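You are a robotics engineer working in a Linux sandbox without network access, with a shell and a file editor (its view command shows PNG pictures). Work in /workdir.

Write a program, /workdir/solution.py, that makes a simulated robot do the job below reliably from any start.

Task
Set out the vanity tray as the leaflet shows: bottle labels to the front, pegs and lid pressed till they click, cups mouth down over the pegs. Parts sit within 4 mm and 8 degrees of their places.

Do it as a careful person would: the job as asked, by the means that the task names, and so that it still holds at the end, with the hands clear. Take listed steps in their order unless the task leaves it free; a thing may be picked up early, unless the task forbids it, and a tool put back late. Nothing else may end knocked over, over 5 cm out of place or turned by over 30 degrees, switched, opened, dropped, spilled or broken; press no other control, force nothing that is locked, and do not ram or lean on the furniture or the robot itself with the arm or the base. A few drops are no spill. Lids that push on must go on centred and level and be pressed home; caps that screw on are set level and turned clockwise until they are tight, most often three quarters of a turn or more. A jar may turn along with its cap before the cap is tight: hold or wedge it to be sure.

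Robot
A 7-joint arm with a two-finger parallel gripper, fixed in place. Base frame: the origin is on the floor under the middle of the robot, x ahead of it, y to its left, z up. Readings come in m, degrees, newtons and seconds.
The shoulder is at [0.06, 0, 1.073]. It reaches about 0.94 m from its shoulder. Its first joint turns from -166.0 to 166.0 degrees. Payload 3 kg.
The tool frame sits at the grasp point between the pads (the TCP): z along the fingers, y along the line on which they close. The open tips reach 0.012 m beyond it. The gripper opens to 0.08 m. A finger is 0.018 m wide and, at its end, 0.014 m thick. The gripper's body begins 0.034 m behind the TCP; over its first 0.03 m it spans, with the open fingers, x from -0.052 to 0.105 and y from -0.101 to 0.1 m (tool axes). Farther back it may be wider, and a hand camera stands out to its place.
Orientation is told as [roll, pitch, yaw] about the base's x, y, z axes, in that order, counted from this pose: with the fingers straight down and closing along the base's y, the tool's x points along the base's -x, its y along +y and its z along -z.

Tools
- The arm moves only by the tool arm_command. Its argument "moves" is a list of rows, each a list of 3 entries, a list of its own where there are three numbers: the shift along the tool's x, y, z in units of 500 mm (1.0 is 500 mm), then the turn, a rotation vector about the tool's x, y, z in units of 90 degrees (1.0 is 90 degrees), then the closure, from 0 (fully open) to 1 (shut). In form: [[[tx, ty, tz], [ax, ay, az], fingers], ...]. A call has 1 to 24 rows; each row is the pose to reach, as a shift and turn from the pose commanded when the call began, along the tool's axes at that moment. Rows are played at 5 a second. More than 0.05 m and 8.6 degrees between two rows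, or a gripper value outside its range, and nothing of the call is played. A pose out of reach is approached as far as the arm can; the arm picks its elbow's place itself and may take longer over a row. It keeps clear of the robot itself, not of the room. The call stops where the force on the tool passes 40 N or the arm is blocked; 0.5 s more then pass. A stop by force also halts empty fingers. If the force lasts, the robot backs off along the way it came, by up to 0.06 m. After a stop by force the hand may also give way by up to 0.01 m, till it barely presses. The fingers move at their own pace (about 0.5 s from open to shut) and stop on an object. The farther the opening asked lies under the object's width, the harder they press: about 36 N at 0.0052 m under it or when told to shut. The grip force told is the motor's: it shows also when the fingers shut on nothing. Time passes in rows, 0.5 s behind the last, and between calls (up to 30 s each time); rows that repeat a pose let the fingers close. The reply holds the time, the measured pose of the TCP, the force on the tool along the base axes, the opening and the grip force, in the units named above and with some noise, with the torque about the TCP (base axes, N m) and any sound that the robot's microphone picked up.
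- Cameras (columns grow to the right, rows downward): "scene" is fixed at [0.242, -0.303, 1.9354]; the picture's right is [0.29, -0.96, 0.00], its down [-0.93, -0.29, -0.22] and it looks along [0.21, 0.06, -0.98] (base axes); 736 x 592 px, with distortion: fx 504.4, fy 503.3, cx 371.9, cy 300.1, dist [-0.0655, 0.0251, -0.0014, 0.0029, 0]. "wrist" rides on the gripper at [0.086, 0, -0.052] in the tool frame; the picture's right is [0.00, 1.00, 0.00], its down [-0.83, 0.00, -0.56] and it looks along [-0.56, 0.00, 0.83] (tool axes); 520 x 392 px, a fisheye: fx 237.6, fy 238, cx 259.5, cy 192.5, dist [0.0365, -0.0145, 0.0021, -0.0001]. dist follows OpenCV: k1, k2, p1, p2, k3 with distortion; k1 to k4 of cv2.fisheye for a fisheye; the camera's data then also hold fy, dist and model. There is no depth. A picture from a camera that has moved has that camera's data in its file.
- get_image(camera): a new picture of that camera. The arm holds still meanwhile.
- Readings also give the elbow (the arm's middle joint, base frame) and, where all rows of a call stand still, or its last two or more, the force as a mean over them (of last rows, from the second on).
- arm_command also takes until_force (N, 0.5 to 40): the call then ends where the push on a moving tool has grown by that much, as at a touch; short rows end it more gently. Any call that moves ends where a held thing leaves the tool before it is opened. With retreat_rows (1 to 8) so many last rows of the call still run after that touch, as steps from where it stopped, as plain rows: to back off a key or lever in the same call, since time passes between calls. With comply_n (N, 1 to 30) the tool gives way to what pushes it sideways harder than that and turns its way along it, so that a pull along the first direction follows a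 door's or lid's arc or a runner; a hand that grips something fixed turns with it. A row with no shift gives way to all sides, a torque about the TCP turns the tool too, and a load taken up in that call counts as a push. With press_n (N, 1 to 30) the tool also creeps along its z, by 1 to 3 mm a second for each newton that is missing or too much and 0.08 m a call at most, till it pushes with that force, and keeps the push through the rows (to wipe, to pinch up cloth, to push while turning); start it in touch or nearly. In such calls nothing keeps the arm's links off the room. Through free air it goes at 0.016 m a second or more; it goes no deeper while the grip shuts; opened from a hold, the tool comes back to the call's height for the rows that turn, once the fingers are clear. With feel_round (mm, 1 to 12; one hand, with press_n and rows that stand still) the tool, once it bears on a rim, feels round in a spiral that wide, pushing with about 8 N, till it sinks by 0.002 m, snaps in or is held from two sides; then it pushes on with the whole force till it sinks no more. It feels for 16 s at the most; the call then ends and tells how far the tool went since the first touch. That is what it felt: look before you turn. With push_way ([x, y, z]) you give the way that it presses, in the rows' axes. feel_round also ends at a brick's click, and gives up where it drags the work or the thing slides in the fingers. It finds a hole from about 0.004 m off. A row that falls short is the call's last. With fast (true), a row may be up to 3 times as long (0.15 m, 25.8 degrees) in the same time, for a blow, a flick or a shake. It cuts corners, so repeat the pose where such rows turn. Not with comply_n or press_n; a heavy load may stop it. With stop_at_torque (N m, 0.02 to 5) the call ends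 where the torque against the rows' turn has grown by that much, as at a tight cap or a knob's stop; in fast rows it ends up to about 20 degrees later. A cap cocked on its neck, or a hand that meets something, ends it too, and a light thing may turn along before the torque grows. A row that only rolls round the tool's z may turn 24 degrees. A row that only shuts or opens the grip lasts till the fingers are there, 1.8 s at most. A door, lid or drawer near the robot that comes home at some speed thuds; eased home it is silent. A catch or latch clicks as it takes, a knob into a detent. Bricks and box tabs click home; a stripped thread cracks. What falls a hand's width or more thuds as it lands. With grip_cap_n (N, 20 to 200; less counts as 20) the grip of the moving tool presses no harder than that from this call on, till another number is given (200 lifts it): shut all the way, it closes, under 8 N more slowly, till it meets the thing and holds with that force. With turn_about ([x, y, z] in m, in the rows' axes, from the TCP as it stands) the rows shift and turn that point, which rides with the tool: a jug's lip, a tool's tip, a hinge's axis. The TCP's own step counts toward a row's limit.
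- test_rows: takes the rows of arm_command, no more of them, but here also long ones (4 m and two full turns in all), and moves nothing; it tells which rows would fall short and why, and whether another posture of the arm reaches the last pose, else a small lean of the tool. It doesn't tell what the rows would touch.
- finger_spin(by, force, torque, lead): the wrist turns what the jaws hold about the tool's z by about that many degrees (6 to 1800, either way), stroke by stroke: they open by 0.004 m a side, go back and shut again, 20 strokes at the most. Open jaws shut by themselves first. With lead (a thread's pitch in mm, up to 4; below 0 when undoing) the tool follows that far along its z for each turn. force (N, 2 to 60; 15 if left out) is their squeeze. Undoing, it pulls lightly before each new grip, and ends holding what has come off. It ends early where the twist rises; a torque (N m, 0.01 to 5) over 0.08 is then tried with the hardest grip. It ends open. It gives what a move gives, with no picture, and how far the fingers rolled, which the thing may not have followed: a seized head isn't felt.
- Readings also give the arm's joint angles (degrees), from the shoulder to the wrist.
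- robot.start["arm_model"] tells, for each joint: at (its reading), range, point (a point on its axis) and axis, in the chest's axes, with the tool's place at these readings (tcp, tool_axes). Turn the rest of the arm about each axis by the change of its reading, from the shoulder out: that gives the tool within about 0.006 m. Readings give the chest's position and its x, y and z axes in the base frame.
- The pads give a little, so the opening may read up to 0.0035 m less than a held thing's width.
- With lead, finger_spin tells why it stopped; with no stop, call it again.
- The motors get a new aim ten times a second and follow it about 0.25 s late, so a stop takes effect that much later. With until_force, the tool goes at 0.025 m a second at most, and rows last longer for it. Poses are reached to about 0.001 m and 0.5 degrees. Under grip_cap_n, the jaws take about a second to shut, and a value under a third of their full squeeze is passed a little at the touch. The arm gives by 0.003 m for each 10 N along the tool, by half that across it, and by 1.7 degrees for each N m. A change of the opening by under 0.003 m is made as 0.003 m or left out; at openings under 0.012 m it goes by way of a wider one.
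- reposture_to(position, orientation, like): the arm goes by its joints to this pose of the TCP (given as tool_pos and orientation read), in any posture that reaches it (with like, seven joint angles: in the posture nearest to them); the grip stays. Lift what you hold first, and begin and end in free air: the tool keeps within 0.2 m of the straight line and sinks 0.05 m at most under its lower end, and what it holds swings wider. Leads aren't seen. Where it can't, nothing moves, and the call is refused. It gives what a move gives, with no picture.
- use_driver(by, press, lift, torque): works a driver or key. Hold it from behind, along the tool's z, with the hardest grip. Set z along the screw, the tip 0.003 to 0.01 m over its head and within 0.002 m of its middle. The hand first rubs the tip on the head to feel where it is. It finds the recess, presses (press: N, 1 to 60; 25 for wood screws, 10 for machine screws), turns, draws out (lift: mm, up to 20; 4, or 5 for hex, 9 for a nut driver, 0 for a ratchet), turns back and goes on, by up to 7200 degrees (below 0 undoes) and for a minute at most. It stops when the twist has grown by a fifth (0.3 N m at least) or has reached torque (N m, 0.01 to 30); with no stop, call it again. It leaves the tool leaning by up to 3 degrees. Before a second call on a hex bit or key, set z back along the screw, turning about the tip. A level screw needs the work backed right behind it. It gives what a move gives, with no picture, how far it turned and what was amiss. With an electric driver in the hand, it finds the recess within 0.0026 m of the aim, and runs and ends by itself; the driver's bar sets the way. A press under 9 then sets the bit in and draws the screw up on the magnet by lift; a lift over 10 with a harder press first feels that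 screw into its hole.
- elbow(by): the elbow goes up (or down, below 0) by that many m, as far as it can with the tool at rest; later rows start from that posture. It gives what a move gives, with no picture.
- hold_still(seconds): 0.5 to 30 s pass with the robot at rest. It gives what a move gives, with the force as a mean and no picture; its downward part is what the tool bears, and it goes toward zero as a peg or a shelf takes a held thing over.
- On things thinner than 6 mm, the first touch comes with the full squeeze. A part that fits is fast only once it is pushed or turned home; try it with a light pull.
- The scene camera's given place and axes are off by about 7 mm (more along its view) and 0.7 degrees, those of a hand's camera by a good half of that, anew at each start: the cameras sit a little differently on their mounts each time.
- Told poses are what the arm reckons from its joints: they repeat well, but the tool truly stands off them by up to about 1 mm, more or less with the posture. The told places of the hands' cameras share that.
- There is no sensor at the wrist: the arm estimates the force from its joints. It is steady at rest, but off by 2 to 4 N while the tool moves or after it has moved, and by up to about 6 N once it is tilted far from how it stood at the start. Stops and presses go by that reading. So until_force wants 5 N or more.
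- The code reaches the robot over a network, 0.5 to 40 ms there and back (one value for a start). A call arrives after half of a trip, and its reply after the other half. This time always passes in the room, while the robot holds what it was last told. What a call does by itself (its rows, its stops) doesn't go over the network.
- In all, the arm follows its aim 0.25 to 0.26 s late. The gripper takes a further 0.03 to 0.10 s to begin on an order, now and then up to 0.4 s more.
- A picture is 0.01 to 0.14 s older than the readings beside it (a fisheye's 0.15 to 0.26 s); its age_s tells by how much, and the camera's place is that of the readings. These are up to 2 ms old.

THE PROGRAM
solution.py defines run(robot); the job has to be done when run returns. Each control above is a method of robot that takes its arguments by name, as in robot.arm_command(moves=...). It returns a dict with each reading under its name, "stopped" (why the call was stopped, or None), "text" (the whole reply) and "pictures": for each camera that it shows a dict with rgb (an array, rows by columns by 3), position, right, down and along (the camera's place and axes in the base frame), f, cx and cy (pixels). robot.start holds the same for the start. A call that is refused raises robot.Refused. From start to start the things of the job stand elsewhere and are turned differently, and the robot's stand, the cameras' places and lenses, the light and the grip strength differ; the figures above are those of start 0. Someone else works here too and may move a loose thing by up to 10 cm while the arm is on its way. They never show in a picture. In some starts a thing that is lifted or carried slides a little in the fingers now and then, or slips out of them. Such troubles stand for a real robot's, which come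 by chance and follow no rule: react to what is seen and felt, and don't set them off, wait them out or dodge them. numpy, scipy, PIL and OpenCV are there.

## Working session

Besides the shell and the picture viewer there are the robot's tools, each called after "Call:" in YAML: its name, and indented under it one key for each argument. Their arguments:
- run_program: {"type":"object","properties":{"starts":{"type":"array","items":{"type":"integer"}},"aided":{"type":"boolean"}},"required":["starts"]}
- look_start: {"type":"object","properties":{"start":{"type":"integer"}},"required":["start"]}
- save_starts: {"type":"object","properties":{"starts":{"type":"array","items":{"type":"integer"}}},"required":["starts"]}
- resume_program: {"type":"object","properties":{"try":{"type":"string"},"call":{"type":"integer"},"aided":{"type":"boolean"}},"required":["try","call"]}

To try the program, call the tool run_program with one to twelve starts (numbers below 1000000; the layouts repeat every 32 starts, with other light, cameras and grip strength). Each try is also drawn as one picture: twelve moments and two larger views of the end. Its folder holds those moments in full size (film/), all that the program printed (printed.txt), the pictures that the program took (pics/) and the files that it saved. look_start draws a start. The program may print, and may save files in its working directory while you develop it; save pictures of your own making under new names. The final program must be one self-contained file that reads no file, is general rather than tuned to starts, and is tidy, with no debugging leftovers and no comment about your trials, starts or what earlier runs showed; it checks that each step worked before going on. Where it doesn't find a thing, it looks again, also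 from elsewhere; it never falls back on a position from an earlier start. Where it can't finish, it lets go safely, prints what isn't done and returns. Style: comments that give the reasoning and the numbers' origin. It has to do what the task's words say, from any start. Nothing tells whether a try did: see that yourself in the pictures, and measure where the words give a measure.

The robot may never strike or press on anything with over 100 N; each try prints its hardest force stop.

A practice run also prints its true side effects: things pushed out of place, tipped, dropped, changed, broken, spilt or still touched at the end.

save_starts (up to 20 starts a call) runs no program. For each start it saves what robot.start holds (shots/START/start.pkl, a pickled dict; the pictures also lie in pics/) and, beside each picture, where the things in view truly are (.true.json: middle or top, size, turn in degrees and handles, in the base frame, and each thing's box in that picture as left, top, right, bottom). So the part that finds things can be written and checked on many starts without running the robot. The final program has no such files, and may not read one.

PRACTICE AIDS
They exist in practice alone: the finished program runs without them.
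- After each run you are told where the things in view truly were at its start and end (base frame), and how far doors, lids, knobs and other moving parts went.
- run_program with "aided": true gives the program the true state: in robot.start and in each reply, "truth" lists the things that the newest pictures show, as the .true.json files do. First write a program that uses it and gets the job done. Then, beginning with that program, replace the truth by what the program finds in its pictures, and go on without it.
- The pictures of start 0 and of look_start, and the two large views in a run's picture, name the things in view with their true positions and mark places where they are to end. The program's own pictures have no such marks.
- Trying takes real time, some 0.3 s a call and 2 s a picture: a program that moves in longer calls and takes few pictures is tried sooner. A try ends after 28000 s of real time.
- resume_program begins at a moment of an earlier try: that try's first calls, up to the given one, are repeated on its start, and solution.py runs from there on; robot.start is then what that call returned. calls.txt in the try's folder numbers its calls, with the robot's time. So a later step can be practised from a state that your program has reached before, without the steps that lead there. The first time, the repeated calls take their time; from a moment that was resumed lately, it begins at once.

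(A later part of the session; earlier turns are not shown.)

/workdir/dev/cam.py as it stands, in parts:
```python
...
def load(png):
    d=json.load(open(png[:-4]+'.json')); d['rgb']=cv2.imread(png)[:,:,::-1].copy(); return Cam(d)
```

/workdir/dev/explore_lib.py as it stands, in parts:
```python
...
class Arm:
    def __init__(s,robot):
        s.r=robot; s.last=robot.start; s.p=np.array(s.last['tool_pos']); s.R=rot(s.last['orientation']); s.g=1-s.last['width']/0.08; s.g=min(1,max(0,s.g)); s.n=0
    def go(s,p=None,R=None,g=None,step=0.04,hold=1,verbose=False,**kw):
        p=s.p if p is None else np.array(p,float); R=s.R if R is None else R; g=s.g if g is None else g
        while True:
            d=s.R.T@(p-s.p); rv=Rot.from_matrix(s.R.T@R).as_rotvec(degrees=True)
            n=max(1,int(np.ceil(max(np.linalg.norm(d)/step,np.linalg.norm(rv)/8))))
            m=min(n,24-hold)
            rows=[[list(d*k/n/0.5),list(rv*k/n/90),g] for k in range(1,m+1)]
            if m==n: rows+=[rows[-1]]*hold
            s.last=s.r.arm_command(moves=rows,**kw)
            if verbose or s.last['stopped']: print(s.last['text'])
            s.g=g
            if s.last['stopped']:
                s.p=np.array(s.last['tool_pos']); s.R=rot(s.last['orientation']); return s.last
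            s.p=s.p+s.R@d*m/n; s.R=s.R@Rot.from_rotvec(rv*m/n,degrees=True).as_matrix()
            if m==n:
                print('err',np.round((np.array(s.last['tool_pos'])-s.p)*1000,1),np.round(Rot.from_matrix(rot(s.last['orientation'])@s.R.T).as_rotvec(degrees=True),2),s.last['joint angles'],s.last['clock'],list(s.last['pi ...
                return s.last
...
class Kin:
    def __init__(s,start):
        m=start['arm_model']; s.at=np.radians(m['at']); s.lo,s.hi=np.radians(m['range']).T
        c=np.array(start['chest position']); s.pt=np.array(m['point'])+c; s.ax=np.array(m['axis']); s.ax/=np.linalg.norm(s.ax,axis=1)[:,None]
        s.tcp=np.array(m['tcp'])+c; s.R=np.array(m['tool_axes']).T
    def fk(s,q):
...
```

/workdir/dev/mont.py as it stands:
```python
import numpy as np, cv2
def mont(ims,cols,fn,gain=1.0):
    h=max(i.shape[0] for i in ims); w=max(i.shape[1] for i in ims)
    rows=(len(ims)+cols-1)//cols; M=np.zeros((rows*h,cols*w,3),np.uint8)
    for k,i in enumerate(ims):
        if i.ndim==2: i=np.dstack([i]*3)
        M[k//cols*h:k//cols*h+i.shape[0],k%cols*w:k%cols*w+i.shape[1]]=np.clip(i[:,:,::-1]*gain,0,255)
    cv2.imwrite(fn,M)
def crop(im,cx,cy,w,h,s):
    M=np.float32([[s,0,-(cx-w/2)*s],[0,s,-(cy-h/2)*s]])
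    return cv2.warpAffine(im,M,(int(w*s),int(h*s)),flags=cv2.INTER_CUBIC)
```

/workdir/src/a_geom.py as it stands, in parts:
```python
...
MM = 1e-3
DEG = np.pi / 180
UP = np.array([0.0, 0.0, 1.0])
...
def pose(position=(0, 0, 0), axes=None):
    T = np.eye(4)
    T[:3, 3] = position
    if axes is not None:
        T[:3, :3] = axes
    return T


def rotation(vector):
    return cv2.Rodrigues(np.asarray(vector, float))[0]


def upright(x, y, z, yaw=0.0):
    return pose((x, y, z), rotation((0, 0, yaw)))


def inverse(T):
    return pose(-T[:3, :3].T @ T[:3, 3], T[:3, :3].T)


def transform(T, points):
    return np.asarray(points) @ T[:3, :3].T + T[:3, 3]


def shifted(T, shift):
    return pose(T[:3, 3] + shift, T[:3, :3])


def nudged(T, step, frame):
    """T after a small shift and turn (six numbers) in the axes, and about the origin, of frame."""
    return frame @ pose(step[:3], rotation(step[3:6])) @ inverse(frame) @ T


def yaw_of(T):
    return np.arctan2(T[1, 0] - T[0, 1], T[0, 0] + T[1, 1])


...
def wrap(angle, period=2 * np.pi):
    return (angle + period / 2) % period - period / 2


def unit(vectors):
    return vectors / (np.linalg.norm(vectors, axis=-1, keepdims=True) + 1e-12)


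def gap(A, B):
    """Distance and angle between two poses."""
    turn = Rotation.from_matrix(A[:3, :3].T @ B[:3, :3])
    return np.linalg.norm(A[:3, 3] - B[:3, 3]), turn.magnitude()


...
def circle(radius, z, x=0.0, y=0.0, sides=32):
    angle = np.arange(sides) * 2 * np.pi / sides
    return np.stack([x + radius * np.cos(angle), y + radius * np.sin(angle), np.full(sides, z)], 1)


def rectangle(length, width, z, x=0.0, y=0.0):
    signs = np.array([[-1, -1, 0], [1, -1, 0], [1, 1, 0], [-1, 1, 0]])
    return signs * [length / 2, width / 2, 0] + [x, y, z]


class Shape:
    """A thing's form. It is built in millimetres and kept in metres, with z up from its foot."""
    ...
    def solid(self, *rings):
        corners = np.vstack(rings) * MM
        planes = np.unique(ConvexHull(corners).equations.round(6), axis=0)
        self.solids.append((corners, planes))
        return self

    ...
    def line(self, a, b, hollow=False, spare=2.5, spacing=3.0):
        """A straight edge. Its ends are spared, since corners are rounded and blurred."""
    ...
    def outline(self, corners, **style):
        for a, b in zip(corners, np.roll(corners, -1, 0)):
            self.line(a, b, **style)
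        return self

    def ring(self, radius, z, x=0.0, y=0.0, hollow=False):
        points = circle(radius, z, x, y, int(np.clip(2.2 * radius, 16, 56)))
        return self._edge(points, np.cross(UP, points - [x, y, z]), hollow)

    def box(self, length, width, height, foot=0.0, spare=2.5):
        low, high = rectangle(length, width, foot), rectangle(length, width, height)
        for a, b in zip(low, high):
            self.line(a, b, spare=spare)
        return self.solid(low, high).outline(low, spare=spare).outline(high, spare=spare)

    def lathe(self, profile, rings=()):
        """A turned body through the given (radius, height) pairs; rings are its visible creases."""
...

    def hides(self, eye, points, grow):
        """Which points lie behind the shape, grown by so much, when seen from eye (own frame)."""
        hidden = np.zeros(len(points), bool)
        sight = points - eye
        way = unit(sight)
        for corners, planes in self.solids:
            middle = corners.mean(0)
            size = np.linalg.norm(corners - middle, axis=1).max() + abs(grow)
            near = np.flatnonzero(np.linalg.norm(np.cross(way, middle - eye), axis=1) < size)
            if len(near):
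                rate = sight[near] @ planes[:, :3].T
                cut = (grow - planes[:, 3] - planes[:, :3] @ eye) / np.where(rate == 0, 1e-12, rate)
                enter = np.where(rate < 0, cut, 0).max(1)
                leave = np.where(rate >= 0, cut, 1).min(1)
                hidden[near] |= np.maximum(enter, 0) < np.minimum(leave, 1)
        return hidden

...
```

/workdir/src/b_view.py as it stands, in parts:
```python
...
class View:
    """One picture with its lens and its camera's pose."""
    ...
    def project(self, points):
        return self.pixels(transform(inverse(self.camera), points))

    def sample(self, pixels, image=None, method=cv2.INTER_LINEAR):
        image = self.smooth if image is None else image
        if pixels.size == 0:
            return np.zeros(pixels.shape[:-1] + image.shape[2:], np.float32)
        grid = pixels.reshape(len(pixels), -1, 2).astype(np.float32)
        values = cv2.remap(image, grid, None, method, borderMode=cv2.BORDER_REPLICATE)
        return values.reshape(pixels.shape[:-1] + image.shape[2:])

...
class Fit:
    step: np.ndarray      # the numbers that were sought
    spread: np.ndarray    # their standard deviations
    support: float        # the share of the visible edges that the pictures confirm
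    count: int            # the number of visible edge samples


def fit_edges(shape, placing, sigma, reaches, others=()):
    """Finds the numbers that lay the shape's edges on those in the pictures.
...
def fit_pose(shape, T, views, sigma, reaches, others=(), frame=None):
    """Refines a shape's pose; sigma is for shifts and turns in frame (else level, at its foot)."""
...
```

View /workdir/tmp/a.png

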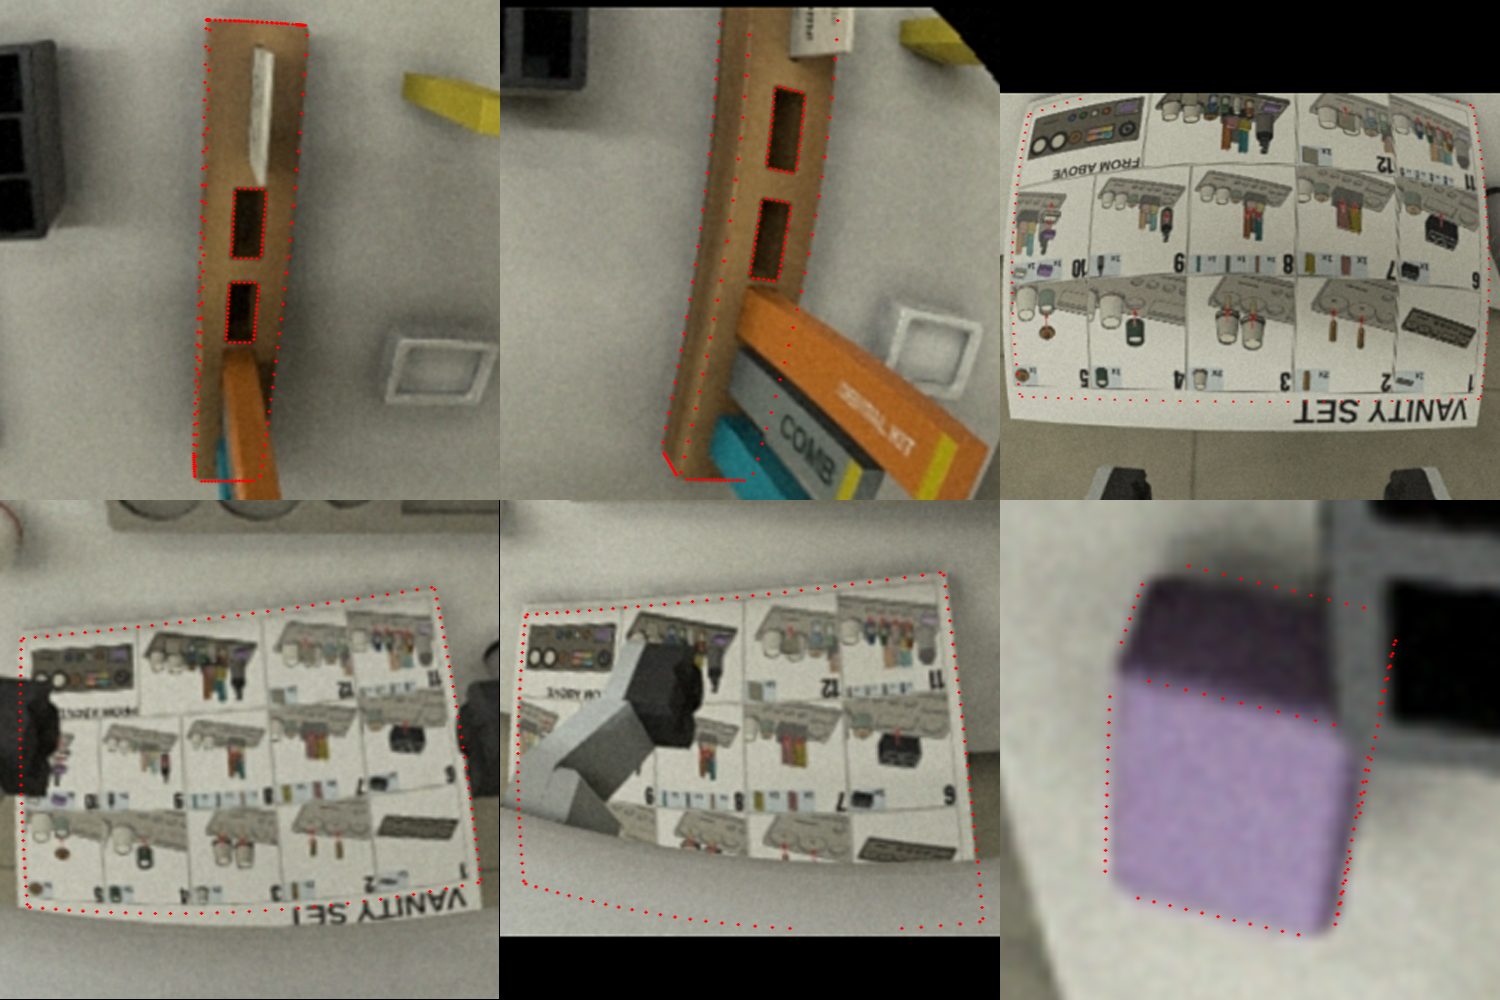

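```bash
cd /workdir; python3 - <<'EOF'
s=open('src/a_geom.py').read()
a=s.index("    def hides(self, eye"); 
s=s[:a]+'''    def entry(self, starts, ends, grow):
        """The share of each segment at which it enters the shape, grown by so much (else inf)."""
        starts = np.broadcast_to(starts, ends.shape)
        span = ends - starts
        way = unit(span)
        first = np.full(len(ends), np.inf)
        for corners, planes in self.solids:
            middle = corners.mean(0)
            size = np.linalg.norm(corners - middle, axis=1).max() + abs(grow)
            to_middle = middle - starts
            passing = (to_middle ** 2).sum(1) - (to_middle * way).sum(1) ** 2
            near = np.flatnonzero(passing < size ** 2)
            if len(near):
                rate = span[near] @ planes[:, :3].T
                room = grow - planes[:, 3] - starts[near] @ planes[:, :3].T
                cut = room / np.where(rate == 0, 1e-12, rate)
                enter = np.maximum(np.where(rate < 0, cut, 0).max(1), 0)
                leave = np.minimum(np.where(rate >= 0, cut, 1).min(1), 1)
                first[near] = np.minimum(first[near], np.where(enter < leave, enter, np.inf))
        return first

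    def hides(self, eye, points, grow):
        return np.isfinite(self.entry(eye, points, grow))

    def corners(self):
        return np.vstack([corners for corners, _ in self.solids])

    def skin(self, spacing):
        """Points all over the surface, about so far apart."""
        points = []
        for corners, _ in self.solids:
            for a, b, c in corners[ConvexHull(corners).simplices]:
                n = int(max(np.linalg.norm([a - b, b - c, c - a], axis=1)) / spacing) + 1
                i, j = np.array([(i, j) for i in range(n + 1) for j in range(n + 1 - i)]).T / n
                points.append(a + np.outer(i, b - a) + np.outer(j, c - a))
        points = np.vstack([self.corners()] + points)
        return points[np.unique(np.round(points / spacing), axis=0, return_index=True)[1]]
'''
open('src/a_geom.py','w').write(s)
EOF
cat > src/c_parts.py <<'EOF'


# ----------------------------------------------------------------------------------------------
# The set. Sizes (mm) and colours were measured on the parts; fronts are towards their own -y.
# ----------------------------------------------------------------------------------------------

COUNTER = 0.74          # the counter's nominal height; the calibration measures it anew
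TRAY_TOP, TRAY_FLOOR = 20, 10
CADDY_TOP = 62
PEG_X = (93.8, 174.4)
BOTTLE_X = (-84.1, -39.1, 5.9, 50.9)
BACK_ROW, FRONT_ROW, SLOT = 40.1, -49.7, (144.1, -54.6)
# The caddy's cells: x, y, length, width.
CELLS = {"yellow carton": (-22.7, -13, 42, 18.5), "pink carton": (22.7, -13, 42, 18.5),
         "teal kit": (-31, 12.5, 28, 19.3), "comb": (0, 12.5, 28, 15.5),
         "orange kit": (31, 12.5, 28, 19.3)}


def tray_shape():
    shape = Shape().solid(rectangle(440, 180, 0), rectangle(440, 180, TRAY_TOP))
    shape.outline(rectangle(438, 179, TRAY_TOP - 0.7), spare=12, spacing=12)
    rounds = [(30, -174, BACK_ROW), (25, 22.9, BACK_ROW)] + [(38.6, x, BACK_ROW) for x in PEG_X]
    for radius, x, y in rounds + [(15, x, FRONT_ROW) for x in BOTTLE_X]:
        shape.ring(radius, TRAY_TOP, x, y, hollow=True)
    for length, width, x, y in [(102.2, 60.2, -74, BACK_ROW), (84.2, 58.2, -164, FRONT_ROW),
                                (62, 4.7, *SLOT)]:
        shape.outline(rectangle(length, width, TRAY_TOP, x, y), hollow=True, spacing=4)
    return shape


def caddy_shape():
    shape = Shape().box(98.4, 56.6, CADDY_TOP)      # as it looks: its edges are rounded
    for x, y, length, width in CELLS.values():
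        shape.outline(rectangle(length, width, CADDY_TOP, x, y), hollow=True)
    return shape


def rack_shape():
    shape = Shape().box(309, 49, 35, spare=5)
    for x in (-45, 12):                             # two cells that stay empty
        shape.outline(rectangle(41.5, 17.5, 35, x), hollow=True)
    return shape


def leaflet_shape():
    face = np.array([[-216, 0, 2], [216, 0, 2], [216, 157, 274], [-216, 157, 274]])
    return Shape().solid(face, face[:2] + [0, 160, 0]).outline(face, spacing=12)


def dispenser_shape():
    shape = Shape().lathe([(28.8, 0), (28.8, 115), (25, 127), (16, 138), (16, 152.5), (4, 152.5),
                           (4, 179), (11.7, 179), (11.7, 189.5)],
                          [(28.8, 1), (16, 152.5), (11.7, 179), (11.7, 189.5)])
    shape.solid(rectangle(6, 27, 183, y=-23), rectangle(6, 27, 188, y=-23))     # the spout
    for x in (-3, 3):
        shape.line((x, -12, 186.5), (x, -35, 186.5), spacing=1.5)
    return shape


@dataclass(eq=False)
class Kind:
    """What all parts of one sort share."""
    shape: Shape
    period: float           # the turn after which it looks the same; 0 if it is round
    colour: tuple           # log(R/G), log(B/G) and log(brightness), all against the counter
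    core: list              # inner points (mm) at which that colour shows from any side
    holds: list = field(default_factory=list)


TRAY = Kind(tray_shape(), 360 * DEG, None, [])
EOF
cat > src/d_find.py <<'EOF'


# ----------------------------------------------------------------------------------------------
# Finding things
# ----------------------------------------------------------------------------------------------

class Search:
    """Seeks upright things on a patch of the counter.

    The pictures are laid on level planes. On the plane at the height of a thing's top, that top
    shows in its true form and in the same place in all of them, while everything else blurs."""

    def __init__(self, views, frame, size, cell, others=()):
        self.views, self.frame, self.cell, self.others = views, frame, cell, list(others)
        x, y = (np.arange(-side / 2, side / 2, cell) for side in size)
        self.grid = np.stack(np.meshgrid(x, y, 0.0), -1)[:, :, 0]
        self.planes = {}

    def plane(self, height):
        """At this height (mm): the edges, as doubled directions, and each view's colours and weight."""
        if height not in self.planes:
            points = transform(self.frame, self.grid + height * MM * UP)
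            edges, total, layers = 0, 0, []
            for view in self.views:
                sparse = points[1::3, 1::3]
                clear = view.clear(sparse.reshape(-1, 3), self.others).reshape(sparse.shape[:2])
                if not clear.any():
                    continue
                distance = np.linalg.norm(sparse - view.eye, axis=2)
                # A picture counts by the pixels that it spends on the place.
                weight = clear * (view.eye[2] - sparse[..., 2]).clip(0) / distance ** 3
                weight = cv2.resize(weight.astype(np.float32), points.shape[1::-1])
                blur = 0.35 * self.cell * view.focal[0] / max(distance[clear].min(), 0.1)
                image = cv2.GaussianBlur(view.rgb, (0, 0), max(blur, 0.6))
                laid = view.sample(view.project(points)[0], image)
                slope = cv2.Sobel(laid, -1, 1, 0) / 8 + 1j * cv2.Sobel(laid, -1, 0, 1) / 8
                doubled = (slope ** 2).mean(2)
                edges = edges + weight * doubled / (np.abs(doubled) + 5.0)  # 5: the grain's level
                total = total + weight
                layers.append((laid, weight, view))
            total = total + np.full(points.shape[:2], 0.5, np.float32)
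            self.planes[height] = edges / total, [(a, w / total, v) for a, w, v in layers]
        return self.planes[height]

    def candidates(self, kind, count, yaws=None, foot=0):
        """The likeliest poses of a thing of this kind, best first."""
        shape = kind.shape
        crown = np.flatnonzero(~shape.hides(0.4 * UP, shape.points, -0.4 * MM)
                               & (np.abs(shape.tangents[:, 2]) < 0.1))
        crown = crown[::len(crown) // 90 + 1]
        points, tangents = shape.points[crown], shape.tangents[crown]
        core = np.reshape(kind.core, (-1, 3)) * MM
        size = np.linalg.norm(points[:, :2], axis=1).max()
        if yaws is None:
            yaws = np.arange(0, kind.period, 1.5 * self.cell / size) if kind.period else [0.0]
        pad = int(size / self.cell) + 3
        rows, columns = self.grid.shape[:2]

        def padded(image):
            return np.pad(cv2.GaussianBlur(image.astype(np.float32), (0, 0), 0.7), pad)

        def window(image, point):
            column, row = np.rint(point[:2] / self.cell).astype(int) + pad
            return image[row:row + rows, column:column + columns]

        def levels(samples):
            return [foot + 2 * round(z / (2 * MM)) for z in samples[:, 2]]

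        edge_levels, core_levels = levels(points), levels(core)
        edges = {z: (padded(self.plane(z)[0].real), padded(self.plane(z)[0].imag))
                 for z in set(edge_levels)}
        colours = {z: padded(sum((weight * likeness(laid, view, kind.colour)
                                  for laid, weight, view in self.plane(z)[1]),
                                 np.zeros((rows, columns)))) for z in set(core_levels)}
        best, best_yaw = np.full((rows, columns), -1.0, np.float32), np.zeros((rows, columns))
        for yaw in yaws:
            turn = rotation(yaw * UP)
            score = np.zeros((rows, columns), np.float32)
            for point, (x, y, _), z in zip(points @ turn.T, tangents @ turn.T, edge_levels):
                for image, factor in zip(edges[z], (y * y - x * x, -2 * x * y)):
                    cv2.scaleAdd(window(image, point), factor / len(points), score, score)
            if len(core):
                score *= sum(window(colours[z], point)
                             for point, z in zip(core @ turn.T, core_levels)) / len(core)
            best_yaw[score > best] = yaw
            best = np.maximum(best, score)
        peaks = np.argwhere((best == cv2.dilate(best, np.ones((7, 7), np.uint8))) & (best > 0.01))
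        peaks = sorted(map(tuple, peaks), key=lambda at: -best[at])[:count]
        return [self.frame @ upright(*self.grid[at][:2], foot * MM, best_yaw[at]) for at in peaks]
EOF
cat > src/e_arm.py <<'EOF'


# ----------------------------------------------------------------------------------------------
# The arm
# ----------------------------------------------------------------------------------------------

FINGERS_DOWN = np.diag([-1.0, 1.0, -1.0])   # the tool's axes at orientation [0, 0, 0]
FULL_OPENING = 0.08


class Trouble(Exception):
    """A step did not go as planned; whoever asked for it looks again and tries anew."""


def tool_axes(yaw, tilt=0.0, roll=0.0):
    """Fingers down, then tilted so that the hand leans to its camera's side, then turned by yaw."""
    return Rotation.from_euler("xyz", [roll, -tilt, yaw]).as_matrix() @ FINGERS_DOWN


def tool_angles(T):
    roll, pitch, yaw = Rotation.from_matrix(T[:3, :3] @ FINGERS_DOWN).as_euler("xyz")
    return np.array([yaw, -pitch, roll])


def finger_shape(opening):
    """Both fingers in the tool frame: pads with straight backs, on links that slant outwards."""
    shape, half = Shape(), opening / MM / 2
    for side in (-1, 1):
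        def section(inner, outer, z, width=18.0):
            return rectangle(width, outer - inner, z, y=side * (half + (inner + outer) / 2))
        shape.solid(section(0, 14, 12), section(0, 15, -7))
        shape.solid(section(0, 15, -7), section(12, 26, -22, 21))
        shape.solid(section(12, 26, -22, 21), section(12, 26, -34, 21))
    return shape


def hand_shape(spare=0.0):
    """The hand without its fingers in the tool frame, larger by spare (mm) on all sides."""
    def section(x0, x1, width, z):
        return rectangle(x1 - x0 + 2 * spare, width + 2 * spare, z + spare, x=(x0 + x1) / 2)
    shape = Shape()
    shape.solid(section(-21, 21, 204, -34), section(-32, 32, 204, -100))    # body
    shape.solid(section(-52, 0, 36, -45), section(-52, 0, 36, -100))        # box on its back
    shape.solid(section(66, 108, 36, -38), section(66, 108, 36, -90))       # camera
    shape.solid(section(20, 80, 24, -62), section(20, 80, 24, -100))        # its bracket
    shape.solid(section(-45, 45, 200, -100), section(-45, 45, 200, -150))   # flange, grip, cable
    return shape.solid(circle(46 + spare, -150, sides=12), circle(46 + spare, -290, sides=12))


# What of the hand its own camera sees: the underside of the body.
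PALM = Shape().solid(rectangle(46, 204, -34), rectangle(50, 204, -60))


class Chain:
    """The arm's kinematics, for many poses at once, with the elbow straight up (joint 3 at zero)."""

    def __init__(self, start):
        model, chest = start["arm_model"], np.array(start["chest position"])
        self.at = np.radians(model["at"])
        self.low, self.high = np.radians(model["range"]).T
        self.points = np.array(model["point"]) + chest
        self.axes = unit(np.array(model["axis"], float))
        self.tool = pose(np.array(model["tcp"]) + chest, np.array(model["tool_axes"]).T)
        self.shoulder = self.points[1]

    def forward(self, joints):
        """Tool positions and axes, and a point on each joint's axis with its direction."""
        R, t = np.tile(np.eye(3), (len(joints), 1, 1)), np.zeros((len(joints), 3))
        points, axes = [], []
        for point, axis, angle in zip(self.points, self.axes, (joints - self.at).T):
            points.append(R @ point + t)
            axes.append(R @ axis)
            R = R @ Rotation.from_rotvec(np.outer(angle, axis)).as_matrix()
            t = points[-1] - R @ point
        return R @ self.tool[:3, 3] + t, R @ self.tool[:3, :3], np.stack(points, 1), np.stack(axes, 1)

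    def polar(self, positions):
        x, y = (positions[..., i] - self.shoulder[i] for i in (0, 1))
        return np.arctan2(y, x), np.hypot(x, y)

    def solve(self, tools):
        """Joint angles for these tool poses, and which of them are reached with room to spare."""
        bearing = self.polar(tools[:, :3, 3])[0]
        joints = np.tile(np.radians([0, 20, 0, 110, 0, 50, 0.0]), (len(tools), 1))
        joints[:, 0] = bearing
        joints[:, 6] = bearing - np.arctan2(-tools[:, 0, 1], tools[:, 1, 1])
        miss, busy = np.zeros(len(tools)), np.arange(len(tools))
        for _ in range(30):
            position, R, points, axes = self.forward(joints[busy])
            turn = Rotation.from_matrix(tools[busy, :3, :3] @ R.transpose(0, 2, 1)).as_rotvec()
            error = np.hstack([tools[busy, :3, 3] - position, 0.3 * turn])
            miss[busy] = np.linalg.norm(error, axis=1)
            J = np.concatenate([np.cross(axes, position[:, None] - points), 0.3 * axes], 2)
            J[:, 2] = 0
            damped = J.transpose(0, 2, 1) @ J + 4e-4 * np.eye(6)
            step = (J @ np.linalg.solve(damped, error[..., None]))[..., 0]
            joints[busy] += step / np.maximum(1, np.abs(step).max(1) / 0.4)[:, None]
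            joints[busy, 3] = joints[busy, 3].clip(30 * DEG, None)  # short of a stretched elbow
            busy = busy[miss[busy] > 0.3 * MM]
            if not len(busy):
                break
        middle = (self.low + self.high) / 2
        joints = middle + wrap(joints - middle)
        room = np.minimum(joints - self.low, self.high - joints)
        # The elbow stays bent by 10 degrees more than at full stretch, and the wrist off its
        # straight position (joint 6 at zero), round which joint 5 would have to whirl.
        return joints, ((miss < MM) & (room.min(1) > 4 * DEG) & (room[:, 6] > 10 * DEG)
                        & (joints[:, 3] > 37 * DEG) & (joints[:, 5] > 8 * DEG))

    def wrist_points(self, joints):
        """Points on the underside of the wrist housing and the forearm, taken as a row of balls."""
        _, _, points, axes = self.forward(joints)
        ball = np.vstack([circle(np.cos(a), -np.sin(a), sides=n)
                          for a, n in ((0, 12), (0.6, 10), (1.1, 6), (np.pi / 2, 1))])
        # How far back along the forearm, how far to its side, and the radius (m).
        balls = [(0, 0, 0.062), (0, 0.07, 0.066), (0.07, 0.08, 0.056), (0.14, 0.06, 0.056),
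                 (0.2, 0.02, 0.068), (0.28, 0, 0.068)]
        return np.concatenate([(points[:, 5] - back * axes[:, 4] + side * axes[:, 5])[:, None]
                               + radius * ball for back, side, radius in balls], 1)


class Arm:
    """Moves the tool through poses given in the base frame, and takes the hand's pictures."""

    def __init__(self, robot):
        self.robot = robot
        self.chain = Chain(robot.start)
        self.state = robot.start
        self.closure = float(np.clip(1 - self.width / FULL_OPENING, 0, 1))
        self.mount = inverse(self.tool) @ View(robot.start["pictures"]["wrist"]).told
        self.mount_error = np.eye(4)    # from the told camera to the true one

    @property
    def tool(self):
        roll, pitch, yaw = np.radians(self.state["orientation"])
        return pose(self.state["tool_pos"], tool_axes(yaw, -pitch, roll))

    @property
    def joints(self):
        return np.radians(self.state["joint angles"])

    @property
    def width(self):
        return self.state["width"]

    def look(self):
        view = View(self.robot.get_image(camera="wrist")["pictures"]["wrist"])
        view.camera = view.told @ self.mount_error
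        view.tool = view.told @ inverse(self.mount)
        view.own = [(PALM, view.tool), (finger_shape(self.width), view.tool)]
        return view

    def command(self, rows, **options):
        self.state = self.robot.arm_command(
            moves=[[list(map(float, row[:3] / 0.5)), list(map(float, row[3:] / (90 * DEG))),
                    self.closure] for row in rows], **options)
        return self.state

    def follow(self, poses, stride=0.045, **options):
        """Goes straight from pose to pose; tells whether it got to the last one unstopped."""
        path, last = [], self.tool
        for T in poses:
            distance, angle = gap(last, T)
            count = int(max(distance / stride, angle / (8.1 * DEG))) + 1
            turn = Rotation.from_matrix(last[:3, :3].T @ T[:3, :3]).as_rotvec()
            path += [pose(last[:3, 3] + share * (T[:3, 3] - last[:3, 3]),
                          last[:3, :3] @ rotation(share * turn))
                     for share in np.arange(1, count + 1) / count]
            last = T
        path.append(last)   # a still row, so that the next picture, which is old, shows no motion
        for first in range(0, len(path), 24):
            # Rows count from the commanded pose. Counting them from the measured one instead
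            # also takes out what the last move fell short by.
            steps = [inverse(self.tool) @ T for T in path[first:first + 24]]
            self.command([np.append(T[:3, 3], Rotation.from_matrix(T[:3, :3]).as_rotvec())
                          for T in steps], **options)
            distance, angle = gap(self.tool, path[first:first + 24][-1])
            if self.state["stopped"] or distance > 8 * MM or angle > 3 * DEG:
                return False
        return True

    def set_opening(self, opening, **options):
        self.closure = float(np.clip(1 - opening / FULL_OPENING, 0, 1))
        self.command([np.zeros(6)] * 2, **options)

    def tidy_elbow(self):
        """Brings the arm back to the posture that the plans assume, if it has drifted from it."""
        joints, reached = self.chain.solve(self.tool[None])
        if reached[0] and np.abs(joints[0] - self.joints).max() > 20 * DEG:
            try:
                self.state = self.robot.reposture_to(
                    position=self.state["tool_pos"], orientation=self.state["orientation"],
                    like=np.degrees(joints[0]).tolist())
            except self.robot.Refused:
                pass    # the posture that it has reaches this pose as well
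EOF
cat > dev/t5.py <<'EOF'
exec(open('/workdir/dev/common.py').read())
ims=[]
for i in range(22):
    s=pickle.load(open(f'shots/{i}/start.pkl','rb')); v=View(s['pictures']['scene'])
    t=time.time()
    S=Search([v],upright(0.55,0.1,COUNTER),(1.0,1.5),0.005)
    out=[]
    for T in S.candidates(TRAY,2):
        T,f=fit_pose(TRAY.shape,T,[v],[.01,.01,.01,0,0,.05],(4,3,2)); out.append((f.support,T))
    sup,T=max(out,key=lambda a:a[0])
    th=json.load(open(f'shots/{i}/pics/000_scene.true.json'))['things']
    P=transform(inverse(T),[x['centre'] for x in th])
    print(i,round(sup,2),T[:3,3],round(yaw_of(T)/DEG),'robot',transform(inverse(T),[0.06,0,0.74])[:2],'ext',P.min(0)[:2],P.max(0)[:2],round(time.time()-t,1))
EOF
python3 dev/t5.py
```

```text
0 1.0 [ 0.55   -0.2322  0.7478] -89 robot [-0.2375 -0.4874] ext [-0.544  -0.2441] [0.4365 0.2737] 0.5
1 0.98 [0.5737 0.342  0.7434] -45 robot [-0.1222 -0.6049] ext [-0.5486 -0.24  ] [0.2914 0.1894] 0.4
2 1.0 [0.6817 0.1885 0.7378] -45 robot [-0.3051 -0.5736] ext [-0.5012 -0.2455] [0.3133 0.1989] 0.4
3 0.15 [ 0.4158 -0.0491  0.7462] 78 robot [-0.0246  0.3583] ext [-0.5711 -0.2276] [0.3221 0.1638] 0.5
4 0.51 [0.608  0.2461 0.7469] -45 robot [-0.2166 -0.5603] ext [-0.4915 -0.2218] [0.3341 0.193 ] 0.5
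5 0.99 [0.6012 0.2561 0.7377] -45 robot [-0.2021 -0.5636] ext [-0.4583 -0.2405] [0.3216 0.1958] 0.5
6 1.0 [0.5984 0.1729 0.7334] -46 robot [-0.2518 -0.5063] ext [-0.5232 -0.245 ] [0.3946 0.2291] 0.4
7 1.0 [0.681  0.3416 0.7444] -45 robot [-0.1998 -0.68  ] ext [-0.4557 -0.2636] [0.3173 0.1673] 0.4
8 1.0 [0.5303 0.2707 0.7531] -46 robot [-0.1337 -0.5259] ext [-0.5156 -0.2445] [0.3055 0.114 ] 0.4
9 0.98 [0.5309 0.3273 0.7311] -44 robot [-0.1067 -0.5635] ext [-0.4428 -0.2243] [0.3522 0.2955] 0.4
10 1.0 [0.5426 0.4006 0.7481] -45 robot [-0.054  -0.6249] ext [-0.5108 -0.2302] [0.3505 0.179 ] 0.5
11 1.0 [0.5666 0.2095 0.7364] -45 robot [-0.2082 -0.5071] ext [-0.4561 -0.215 ] [0.3626 0.2455] 0.5
12 1.0 [0.6789 0.3265 0.7522] -45 robot [-0.2078 -0.6682] ext [-0.542  -0.2586] [0.3229 0.1577] 0.4
13 1.0 [0.5109 0.2839 0.7348] -45 robot [-0.1201 -0.5191] ext [-0.4985 -0.2542] [0.3142 0.189 ] 0.5
14 1.0 [0.6225 0.2357 0.7396] -44 robot [-0.2366 -0.5621] ext [-0.5013 -0.1865] [0.3885 0.2765] 0.5
15 0.63 [0.4846 0.2638 0.7196] -45 robot [-0.1123 -0.4871] ext [-0.5183 -0.2201] [0.3755 0.2224] 0.4
16 1.0 [0.599  0.3156 0.7365] -45 robot [-0.1589 -0.604 ] ext [-0.488  -0.2254] [0.2792 0.2135] 0.4
17 1.0 [ 0.4905 -0.2944  0.7394] -90 robot [-0.2971 -0.4287] ext [-0.5313 -0.224 ] [0.3412 0.1751] 0.5
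18 0.99 [0.5627 0.2787 0.7307] -45 robot [-0.1609 -0.5518] ext [-0.5449 -0.2071] [0.3654 0.1666] 0.5
19 0.66 [0.5816 0.3543 0.7403] -45 robot [-0.1209 -0.6189] ext [-0.5445 -0.281 ] [0.2831 0.2051] 0.4
20 1.0 [0.6285 0.3066 0.727 ] -45 robot [-0.185  -0.6188] ext [-0.5246 -0.2164] [0.3409 0.1031] 0.5
21 1.0 [0.6057 0.3254 0.7381] -45 robot [-0.1559 -0.6159] ext [-0.5235 -0.2404] [0.3766 0.1669] 0.4
```

```bash
cd /workdir; df -h . | tail -1; cat > src/f_plan.py <<'EOF'


# ----------------------------------------------------------------------------------------------
# Keeping clear of things
# ----------------------------------------------------------------------------------------------

HAND_SKIN = hand_shape(spare=3).skin(11 * MM)


class Terrain:
    """The height of whatever stands on the counter. The hand only ever goes up and down between
    things, so a pose is free, with the whole way down to it, if the hand stays over this surface."""

    CELL = 2 * MM
    ORIGIN = np.array([-0.4, -1.2])
    MARGINS = (2, 4, 8, 14, 24)     # mm to the side

    def __init__(self, things, floor):
        self.height = np.full((900, 1200), floor, np.float32)
        for shape, T in things:
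            corners = transform(T, shape.corners())
            (i0, j0), (i1, j1) = self.cells(corners.min(0) - 2 * MM), self.cells(corners.max(0) + 4 * MM)
            i, j = np.mgrid[i0:i1, j0:j1]
            top = corners[:, 2].max() + 0.01
            sky = np.stack([i * self.CELL + self.ORIGIN[0], j * self.CELL + self.ORIGIN[1],
                            np.full(i.shape, top)], -1).reshape(-1, 3)
            drop = shape.entry(transform(inverse(T), sky), transform(inverse(T), sky - UP), 0.5 * MM)
            self.height[i0:i1, j0:j1] = np.maximum(self.height[i0:i1, j0:j1], top - drop.reshape(i.shape))
        self.widened = {}

    def cells(self, points):
        index = np.rint((points[..., :2] - self.ORIGIN) / self.CELL).astype(int)
        return index[..., 0].clip(0, 899), index[..., 1].clip(0, 1199)

    def headroom(self, points, margin):
        """For each set of points: how far it is above everything within margin (mm) of it."""
        if margin not in self.widened:
            disc = cv2.getStructuringElement(cv2.MORPH_ELLIPSE, (margin + 1, margin + 1))
            self.widened[margin] = cv2.dilate(self.height, disc)
        return (points[..., 2] - self.widened[margin][self.cells(points)]).min(-1)

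    def margin(self, points):
        """For each set of points: the widest of the margins (mm) that it keeps, or 0."""
        kept, free = np.zeros(len(points)), np.arange(len(points))
        for margin in self.MARGINS:
            free = free[self.headroom(points[free], margin) > 0.5 * MM]
            kept[free] = margin
        return kept


def carried(tools, points):
    """Points of the tool frame, for each of many tool poses."""
    return points @ tools[:, :3, :3].transpose(0, 2, 1) + tools[:, None, :3, 3]


def plan_route(chain, terrain, start, joints, goal, skin):
    """Tool poses from start to goal that keep the skin points over everything, or None.

    The tool swings round the shoulder, so that the first joint does most of the work. Where that
    is out of reach, it is first drawn in to where the arm is most nimble, and turned there."""
    end_joints, reached = chain.solve(goal[None])
    if not reached[0]:
        return None
    a, b = (np.array([*chain.polar(T[:3, 3]), T[2, 3], *tool_angles(T)]) for T in (start, goal))
    # Of the two ways round, take the one that the last joint's range allows.
    turn = (b[0] - a[0]) - (end_joints[0, 6] - joints[6])
    b[3] = a[3] + turn + wrap(b[3] - a[3] - turn)
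    for radius in (None, 0.62, 0.5, 0.7):
        stations = [a, b]
        if radius:
            stations[1:1] = [np.array([s[0], radius, *s[2:]]) for s in (a, b)]
        course = [a]
        for p, q in zip(stations, stations[1:]):
            length = np.hypot((q[0] - p[0]) * max(p[1], q[1]), q[1] - p[1])
            rows = int(max(length / 0.043, np.linalg.norm(q[3:] - p[3:]) / (7.8 * DEG))) + 1
            course += list(np.linspace(p, q, 3 * rows + 1)[1:])     # three checks to a row
        tools = np.array([pose([chain.shoulder[0] + r * np.cos(bearing),
                                chain.shoulder[1] + r * np.sin(bearing), z], tool_axes(*angles))
                          for bearing, r, z, *angles in course])
        short = 0.025 - terrain.headroom(carried(tools, skin), 24)
        for _ in range(3):
            need = np.maximum(tools[:, 2, 3] + short, min(a[2], b[2]))
            need[[0, -1]] = np.maximum(need[[0, -1]], [a[2], b[2]])
            need = cv2.dilate(need[None], np.ones((1, 7)))[0]
            # Up once and down once, and no higher than it takes.
            tools[:, 2, 3] = np.minimum(np.maximum.accumulate(need),
                                        np.maximum.accumulate(need[::-1])[::-1])
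            way, reached = chain.solve(tools)
            short = np.maximum(0.01 - terrain.headroom(chain.wrist_points(way), 24), 0)
            if short.max() < MM:
                break
        if reached[3:].all() and short.max() < MM and np.abs(np.diff(way[3:], axis=0)).max(initial=0) < 0.3:
            return list(tools[::3]) + [goal]
    return None
EOF
cat > src/g_job.py <<'EOF'


# ----------------------------------------------------------------------------------------------
# The job
# ----------------------------------------------------------------------------------------------

class Job:
    def __init__(self, robot):
        self.arm = Arm(robot)
        self.counter = COUNTER
        self.tray = None

    def fly(self, position, yaw, tilt):
        """Goes to a viewpoint high over everything and takes a picture; yaw counts from the bearing."""
        arm = self.arm
        bearing, radius = arm.chain.polar(np.array(position))
        for radius in np.clip(radius, 0.40, 0.74) + np.array([0, -0.05, 0.05, -0.1, 0.1, -0.16]):
            place = arm.chain.shoulder[:2] + radius * np.array([np.cos(bearing), np.sin(bearing)])
            goal = pose([*place, position[2]], tool_axes(bearing + yaw, tilt))
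            route = plan_route(arm.chain, Terrain([], self.counter), arm.tool, arm.joints, goal, HAND_SKIN)
            if route:
                arm.follow(route)
                arm.tidy_elbow()
                break
        return arm.look()

    def find_tray(self):
        self.arm.follow([shifted(self.arm.tool, (1.12 - self.arm.tool[2, 3]) * UP)])
        for bearing in np.radians([20, -20, 55, -55, 0]):
            view = self.fly((0.06 + 0.52 * np.cos(bearing), 0.52 * np.sin(bearing), 1.14), 0, -10 * DEG)
            search = Search([view], upright(0.5 * np.cos(bearing), 0.5 * np.sin(bearing), self.counter, bearing), (1.0, 1.2), 5 * MM)
            for T in search.candidates(TRAY, 3):
                T, fit = fit_pose(TRAY.shape, T, [view], [0.01, 0.01, 0.01, 0.01, 0.01, 0.05], (5, 3, 2))
                if fit.support > 0.6 and fit.count > 250:
                    self.tray = upright(*T[:2, 3], self.counter, yaw_of(T))
                    return view
        raise Trouble("the tray is nowhere to be seen")

    def calibrate(self, views):
        """Finds how the hand camera really sits, and the tray, from pictures taken all round it."""
        def placing(step):
            error = pose(step[:3], rotation(step[3:6]))
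            tray = nudged(start, step[6:], pose(start[:3, 3]))
            return [(view, view.told @ error, tray) for view in views]

        start = self.tray
        # The mount is off by about 4 mm and 0.4 degrees; the tray lies flat on the counter.
        sigma = [5 * MM] * 3 + [0.5 * DEG] * 3 + [0.01, 0.01, 2 * MM, 0.05 * DEG, 0.05 * DEG, 2 * DEG]
        fit = fit_edges(TRAY.shape, placing, sigma, (12, 9, 6, 4, 3, 2, 2))
        self.arm.mount_error = pose(fit.step[:3], rotation(fit.step[3:6]))
        self.tray = placing(fit.step)[0][2]
        self.counter = self.tray[2, 3]
        for view in views:
            view.camera = view.told @ self.arm.mount_error
        print(fit, self.tray[:3, 3], yaw_of(self.tray) / DEG)
        return fit

    def survey(self):
        views = [self.find_tray()]
        over = transform(self.tray, (0, -0.04, 0.29))
        views += [self.fly(over, yaw * DEG, tilt * DEG) for yaw, tilt in ((-85, 0), (0, 18), (0, -25), (90, 0), (175, 0))]
        self.calibrate(views)
        for x, y, yaw, tilt in [(0.44, 0, 175, -22), (0.22, 0.02, 175, -22), (-0.2, 0.1, 175, -22), (-0.42, 0.08, 175, -22),
                                (-0.44, -0.12, 0, -15), (-0.22, -0.16, 0, -15), (0.2, -0.16, 0, -15), (0.44, -0.14, 0, -15)]:
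            views.append(self.fly(transform(self.tray, (x, y, 0.34)), yaw * DEG, tilt * DEG))
        return views
EOF
cat > src/z_run.py <<'EOF'


def run(robot):
    job = Job(robot)
    job.survey()
EOF
cat > dev/hook.py <<'EOF'


# ---- development logging (never in the final file)
import pickle as _pickle, traceback as _tb
_LOG = {"pics": [], "calls": [], "notes": []}
class _Spy:
    def __init__(s, r): s.r = r; s.start = r.start; s.Refused = r.Refused
    def __getattr__(s, n):
        def call(**kw):
            out = getattr(s.r, n)(**kw)
            if n == "get_image":
                _LOG["pics"].append(dict(width=_JOB[0].arm.width if _JOB else None, truth=out.get("truth"), call=len(_LOG["calls"]) + 1, camera=kw["camera"]))
            _LOG["calls"].append((n, kw, {k: v for k, v in out.items() if k not in ("pictures", "truth")}))
            return out
        return call
_JOB = []
_init = Job.__init__
def _init2(self, *a, **k):
    _JOB.append(self); _init(self, *a, **k)
Job.__init__ = _init2
_run = run
def run(robot):
    np.set_printoptions(precision=4, suppress=True, linewidth=200)
    try:
        _run(_Spy(robot))
    except Exception:
        print(_tb.format_exc()); raise
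    finally:
        j = _JOB[0]
        _LOG.update(mount=j.arm.mount, mount_error=j.arm.mount_error, tray=j.tray, counter=j.counter, start={k: v for k, v in robot.start.items() if k != "pictures"})
        _pickle.dump(_LOG, open("log.pkl", "wb"))
EOF
cat > dev/build.sh <<'EOF'
#!/bin/bash
cd /workdir; cat src/[a-z]_*.py > solution.py
if [ "$1" != final ]; then cat dev/hook.py >> solution.py; fi
python3 -c "import ast;ast.parse(open('solution.py').read())"
EOF
chmod +x dev/build.sh; dev/build.sh
```

```text
/dev/vda        252G  1.5G   80G   2% /
```

Call:
run_program:
  starts: [0,7]
  aided: true

```text
start 0: the program ran to its end; ended at 57 s after 34 calls; force stops 0; side effects: none; picture: runs/007_start0/film.png
truly, at the start (base frame, m): hand wash dispenser middle [0.822, -0.07, 0.835], turned 38.0 degrees; amenity caddy middle [0.399, 0.023, 0.771], turned 1.0 degrees; shower cap carton middle [0.369, 0.271, 0.79], turned -90.0 degrees; cotton bud carton middle [0.351, -0.246, 0.79], turned 107.0 degrees; teal dental kit middle [0.62, 0.16, 0.84], turned 0.0 degrees; comb carton middle [0.58, 0.16, 0.82], turned 0.0 degrees; orange dental kit middle [0.546, 0.16, 0.84], turned 0.0 degrees; welcome sign middle [0.383, 0.159, 0.785], turned 0.0 degrees; rinse cup middle [0.461, -0.554, 0.782], turned 105.0 degrees; rinse cup middle [0.647, -0.588, 0.782], turned -101.0 degrees; shampoo miniature middle [0.414, -0.238, 0.781], turned -107.0 degrees; conditioner miniature middle [0.308, -0.427, 0.781], turned 100.0 degrees; shower gel miniature middle [0.427, -0.67, 0.781], turned 20.0 degrees; body lotion miniature middle [0.403, -0.399, 0.781], turned -169.0 degrees; china soap dish middle [0.56, 0.312, 0.751], turned -91.0 degrees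; lavender soap middle [0.324, -0.078, 0.75], turned 82.0 degrees
truly, at the end (base frame, m): hand wash dispenser middle [0.822, -0.07, 0.835], turned 38.0 degrees; amenity caddy middle [0.399, 0.023, 0.771], turned 1.0 degrees; shower cap carton middle [0.369, 0.271, 0.79], turned -90.0 degrees; cotton bud carton middle [0.351, -0.246, 0.79], turned 107.0 degrees; teal dental kit middle [0.62, 0.16, 0.84], turned 0.0 degrees; comb carton middle [0.58, 0.16, 0.82], turned 0.0 degrees; orange dental kit middle [0.546, 0.16, 0.84], turned 0.0 degrees; welcome sign middle [0.383, 0.159, 0.785], turned 0.0 degrees; rinse cup middle [0.461, -0.554, 0.782], turned 105.0 degrees; rinse cup middle [0.647, -0.588, 0.782], turned -101.0 degrees; shampoo miniature middle [0.414, -0.238, 0.781], turned -107.0 degrees; conditioner miniature middle [0.308, -0.427, 0.781], turned 100.0 degrees; shower gel miniature middle [0.427, -0.67, 0.781], turned 20.0 degrees; body lotion miniature middle [0.403, -0.399, 0.781], turned -169.0 degrees; china soap dish middle [0.56, 0.312, 0.751], turned -91.0 degrees; lavender soap middle [0.324, -0.078, 0.75], turned 82.0 degrees
Fit(step=array([-0.0013,  0.0005, -0.0064,  0.0027,  0.    , -0.0067,  0.0002, -0.0043, -0.0003,  0.0002,  0.    ,  0.004 ]), spread=array([0.0003, 0.0005, 0.0002, 0.0012, 0.0007, 0.0004, 0.0001, 0.0001, 0.0003, 0.0007, 0.0008, 0.0006]), support=np.float32(0.97866046), count=2973) [ 0.5555 -0.2485  0.7397] -90.16184249446749

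start 7: the program ran to its end; ended at 55 s after 36 calls; force stops 0; side effects: none; picture: runs/007_start7/film.png
truly, at the start (base frame, m): hand wash dispenser middle [0.432, 0.48, 0.835], turned -53.0 degrees; amenity caddy middle [0.607, 0.651, 0.771], turned -11.0 degrees; shower cap carton middle [0.355, 0.66, 0.79], turned 63.0 degrees; cotton bud carton middle [0.512, 0.711, 0.79], turned 114.0 degrees; teal dental kit middle [0.434, 0.644, 0.84], turned 44.0 degrees; comb carton middle [0.405, 0.617, 0.82], turned 44.0 degrees; orange dental kit middle [0.38, 0.593, 0.84], turned 44.0 degrees; welcome sign middle [0.264, 0.479, 0.785], turned 44.0 degrees; rinse cup middle [0.821, 0.055, 0.782], turned -151.0 degrees; rinse cup middle [0.914, 0.126, 0.782], turned -35.0 degrees; shampoo miniature middle [0.702, 0.048, 0.781], turned -135.0 degrees; conditioner miniature middle [0.526, 0.253, 0.781], turned -105.0 degrees; shower gel miniature middle [0.363, 0.286, 0.781], turned 80.0 degrees; body lotion miniature middle [0.499, 0.177, 0.781], turned 119.0 degrees; china soap dish middle [0.371, 0.391, 0.751], turned -71.0 degrees; lavender soap middle [0.459, 0.231, 0.75], turned -46.0 degrees
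truly, at the end (base frame, m): hand wash dispenser middle [0.432, 0.48, 0.835], turned -53.0 degrees; amenity caddy middle [0.607, 0.651, 0.771], turned -11.0 degrees; shower cap carton middle [0.355, 0.66, 0.79], turned 63.0 degrees; cotton bud carton middle [0.512, 0.711, 0.79], turned 114.0 degrees; teal dental kit middle [0.434, 0.644, 0.84], turned 44.0 degrees; comb carton middle [0.405, 0.617, 0.82], turned 44.0 degrees; orange dental kit middle [0.38, 0.593, 0.84], turned 44.0 degrees; welcome sign middle [0.264, 0.479, 0.785], turned 44.0 degrees; rinse cup middle [0.821, 0.055, 0.782], turned -151.0 degrees; rinse cup middle [0.914, 0.126, 0.782], turned -35.0 degrees; shampoo miniature middle [0.702, 0.048, 0.781], turned -135.0 degrees; conditioner miniature middle [0.526, 0.253, 0.781], turned -105.0 degrees; shower gel miniature middle [0.363, 0.286, 0.781], turned 80.0 degrees; body lotion miniature middle [0.499, 0.177, 0.781], turned 119.0 degrees; china soap dish middle [0.371, 0.391, 0.751], turned -71.0 degrees; lavender soap middle [0.459, 0.231, 0.75], turned -46.0 degrees
Fit(step=array([-0.0024, -0.0014, -0.0029,  0.002 , -0.0012, -0.009 , -0.0025, -0.0035, -0.0005,  0.0001, -0.0002,  0.0075]), spread=array([0.0003, 0.0003, 0.0002, 0.0008, 0.0007, 0.0007, 0.0001, 0.0001, 0.0003, 0.0007, 0.0007, 0.0007]), support=np.float32(0.9854778), count=3028) [0.6752 0.322  0.7395] -44.998677851314724
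```

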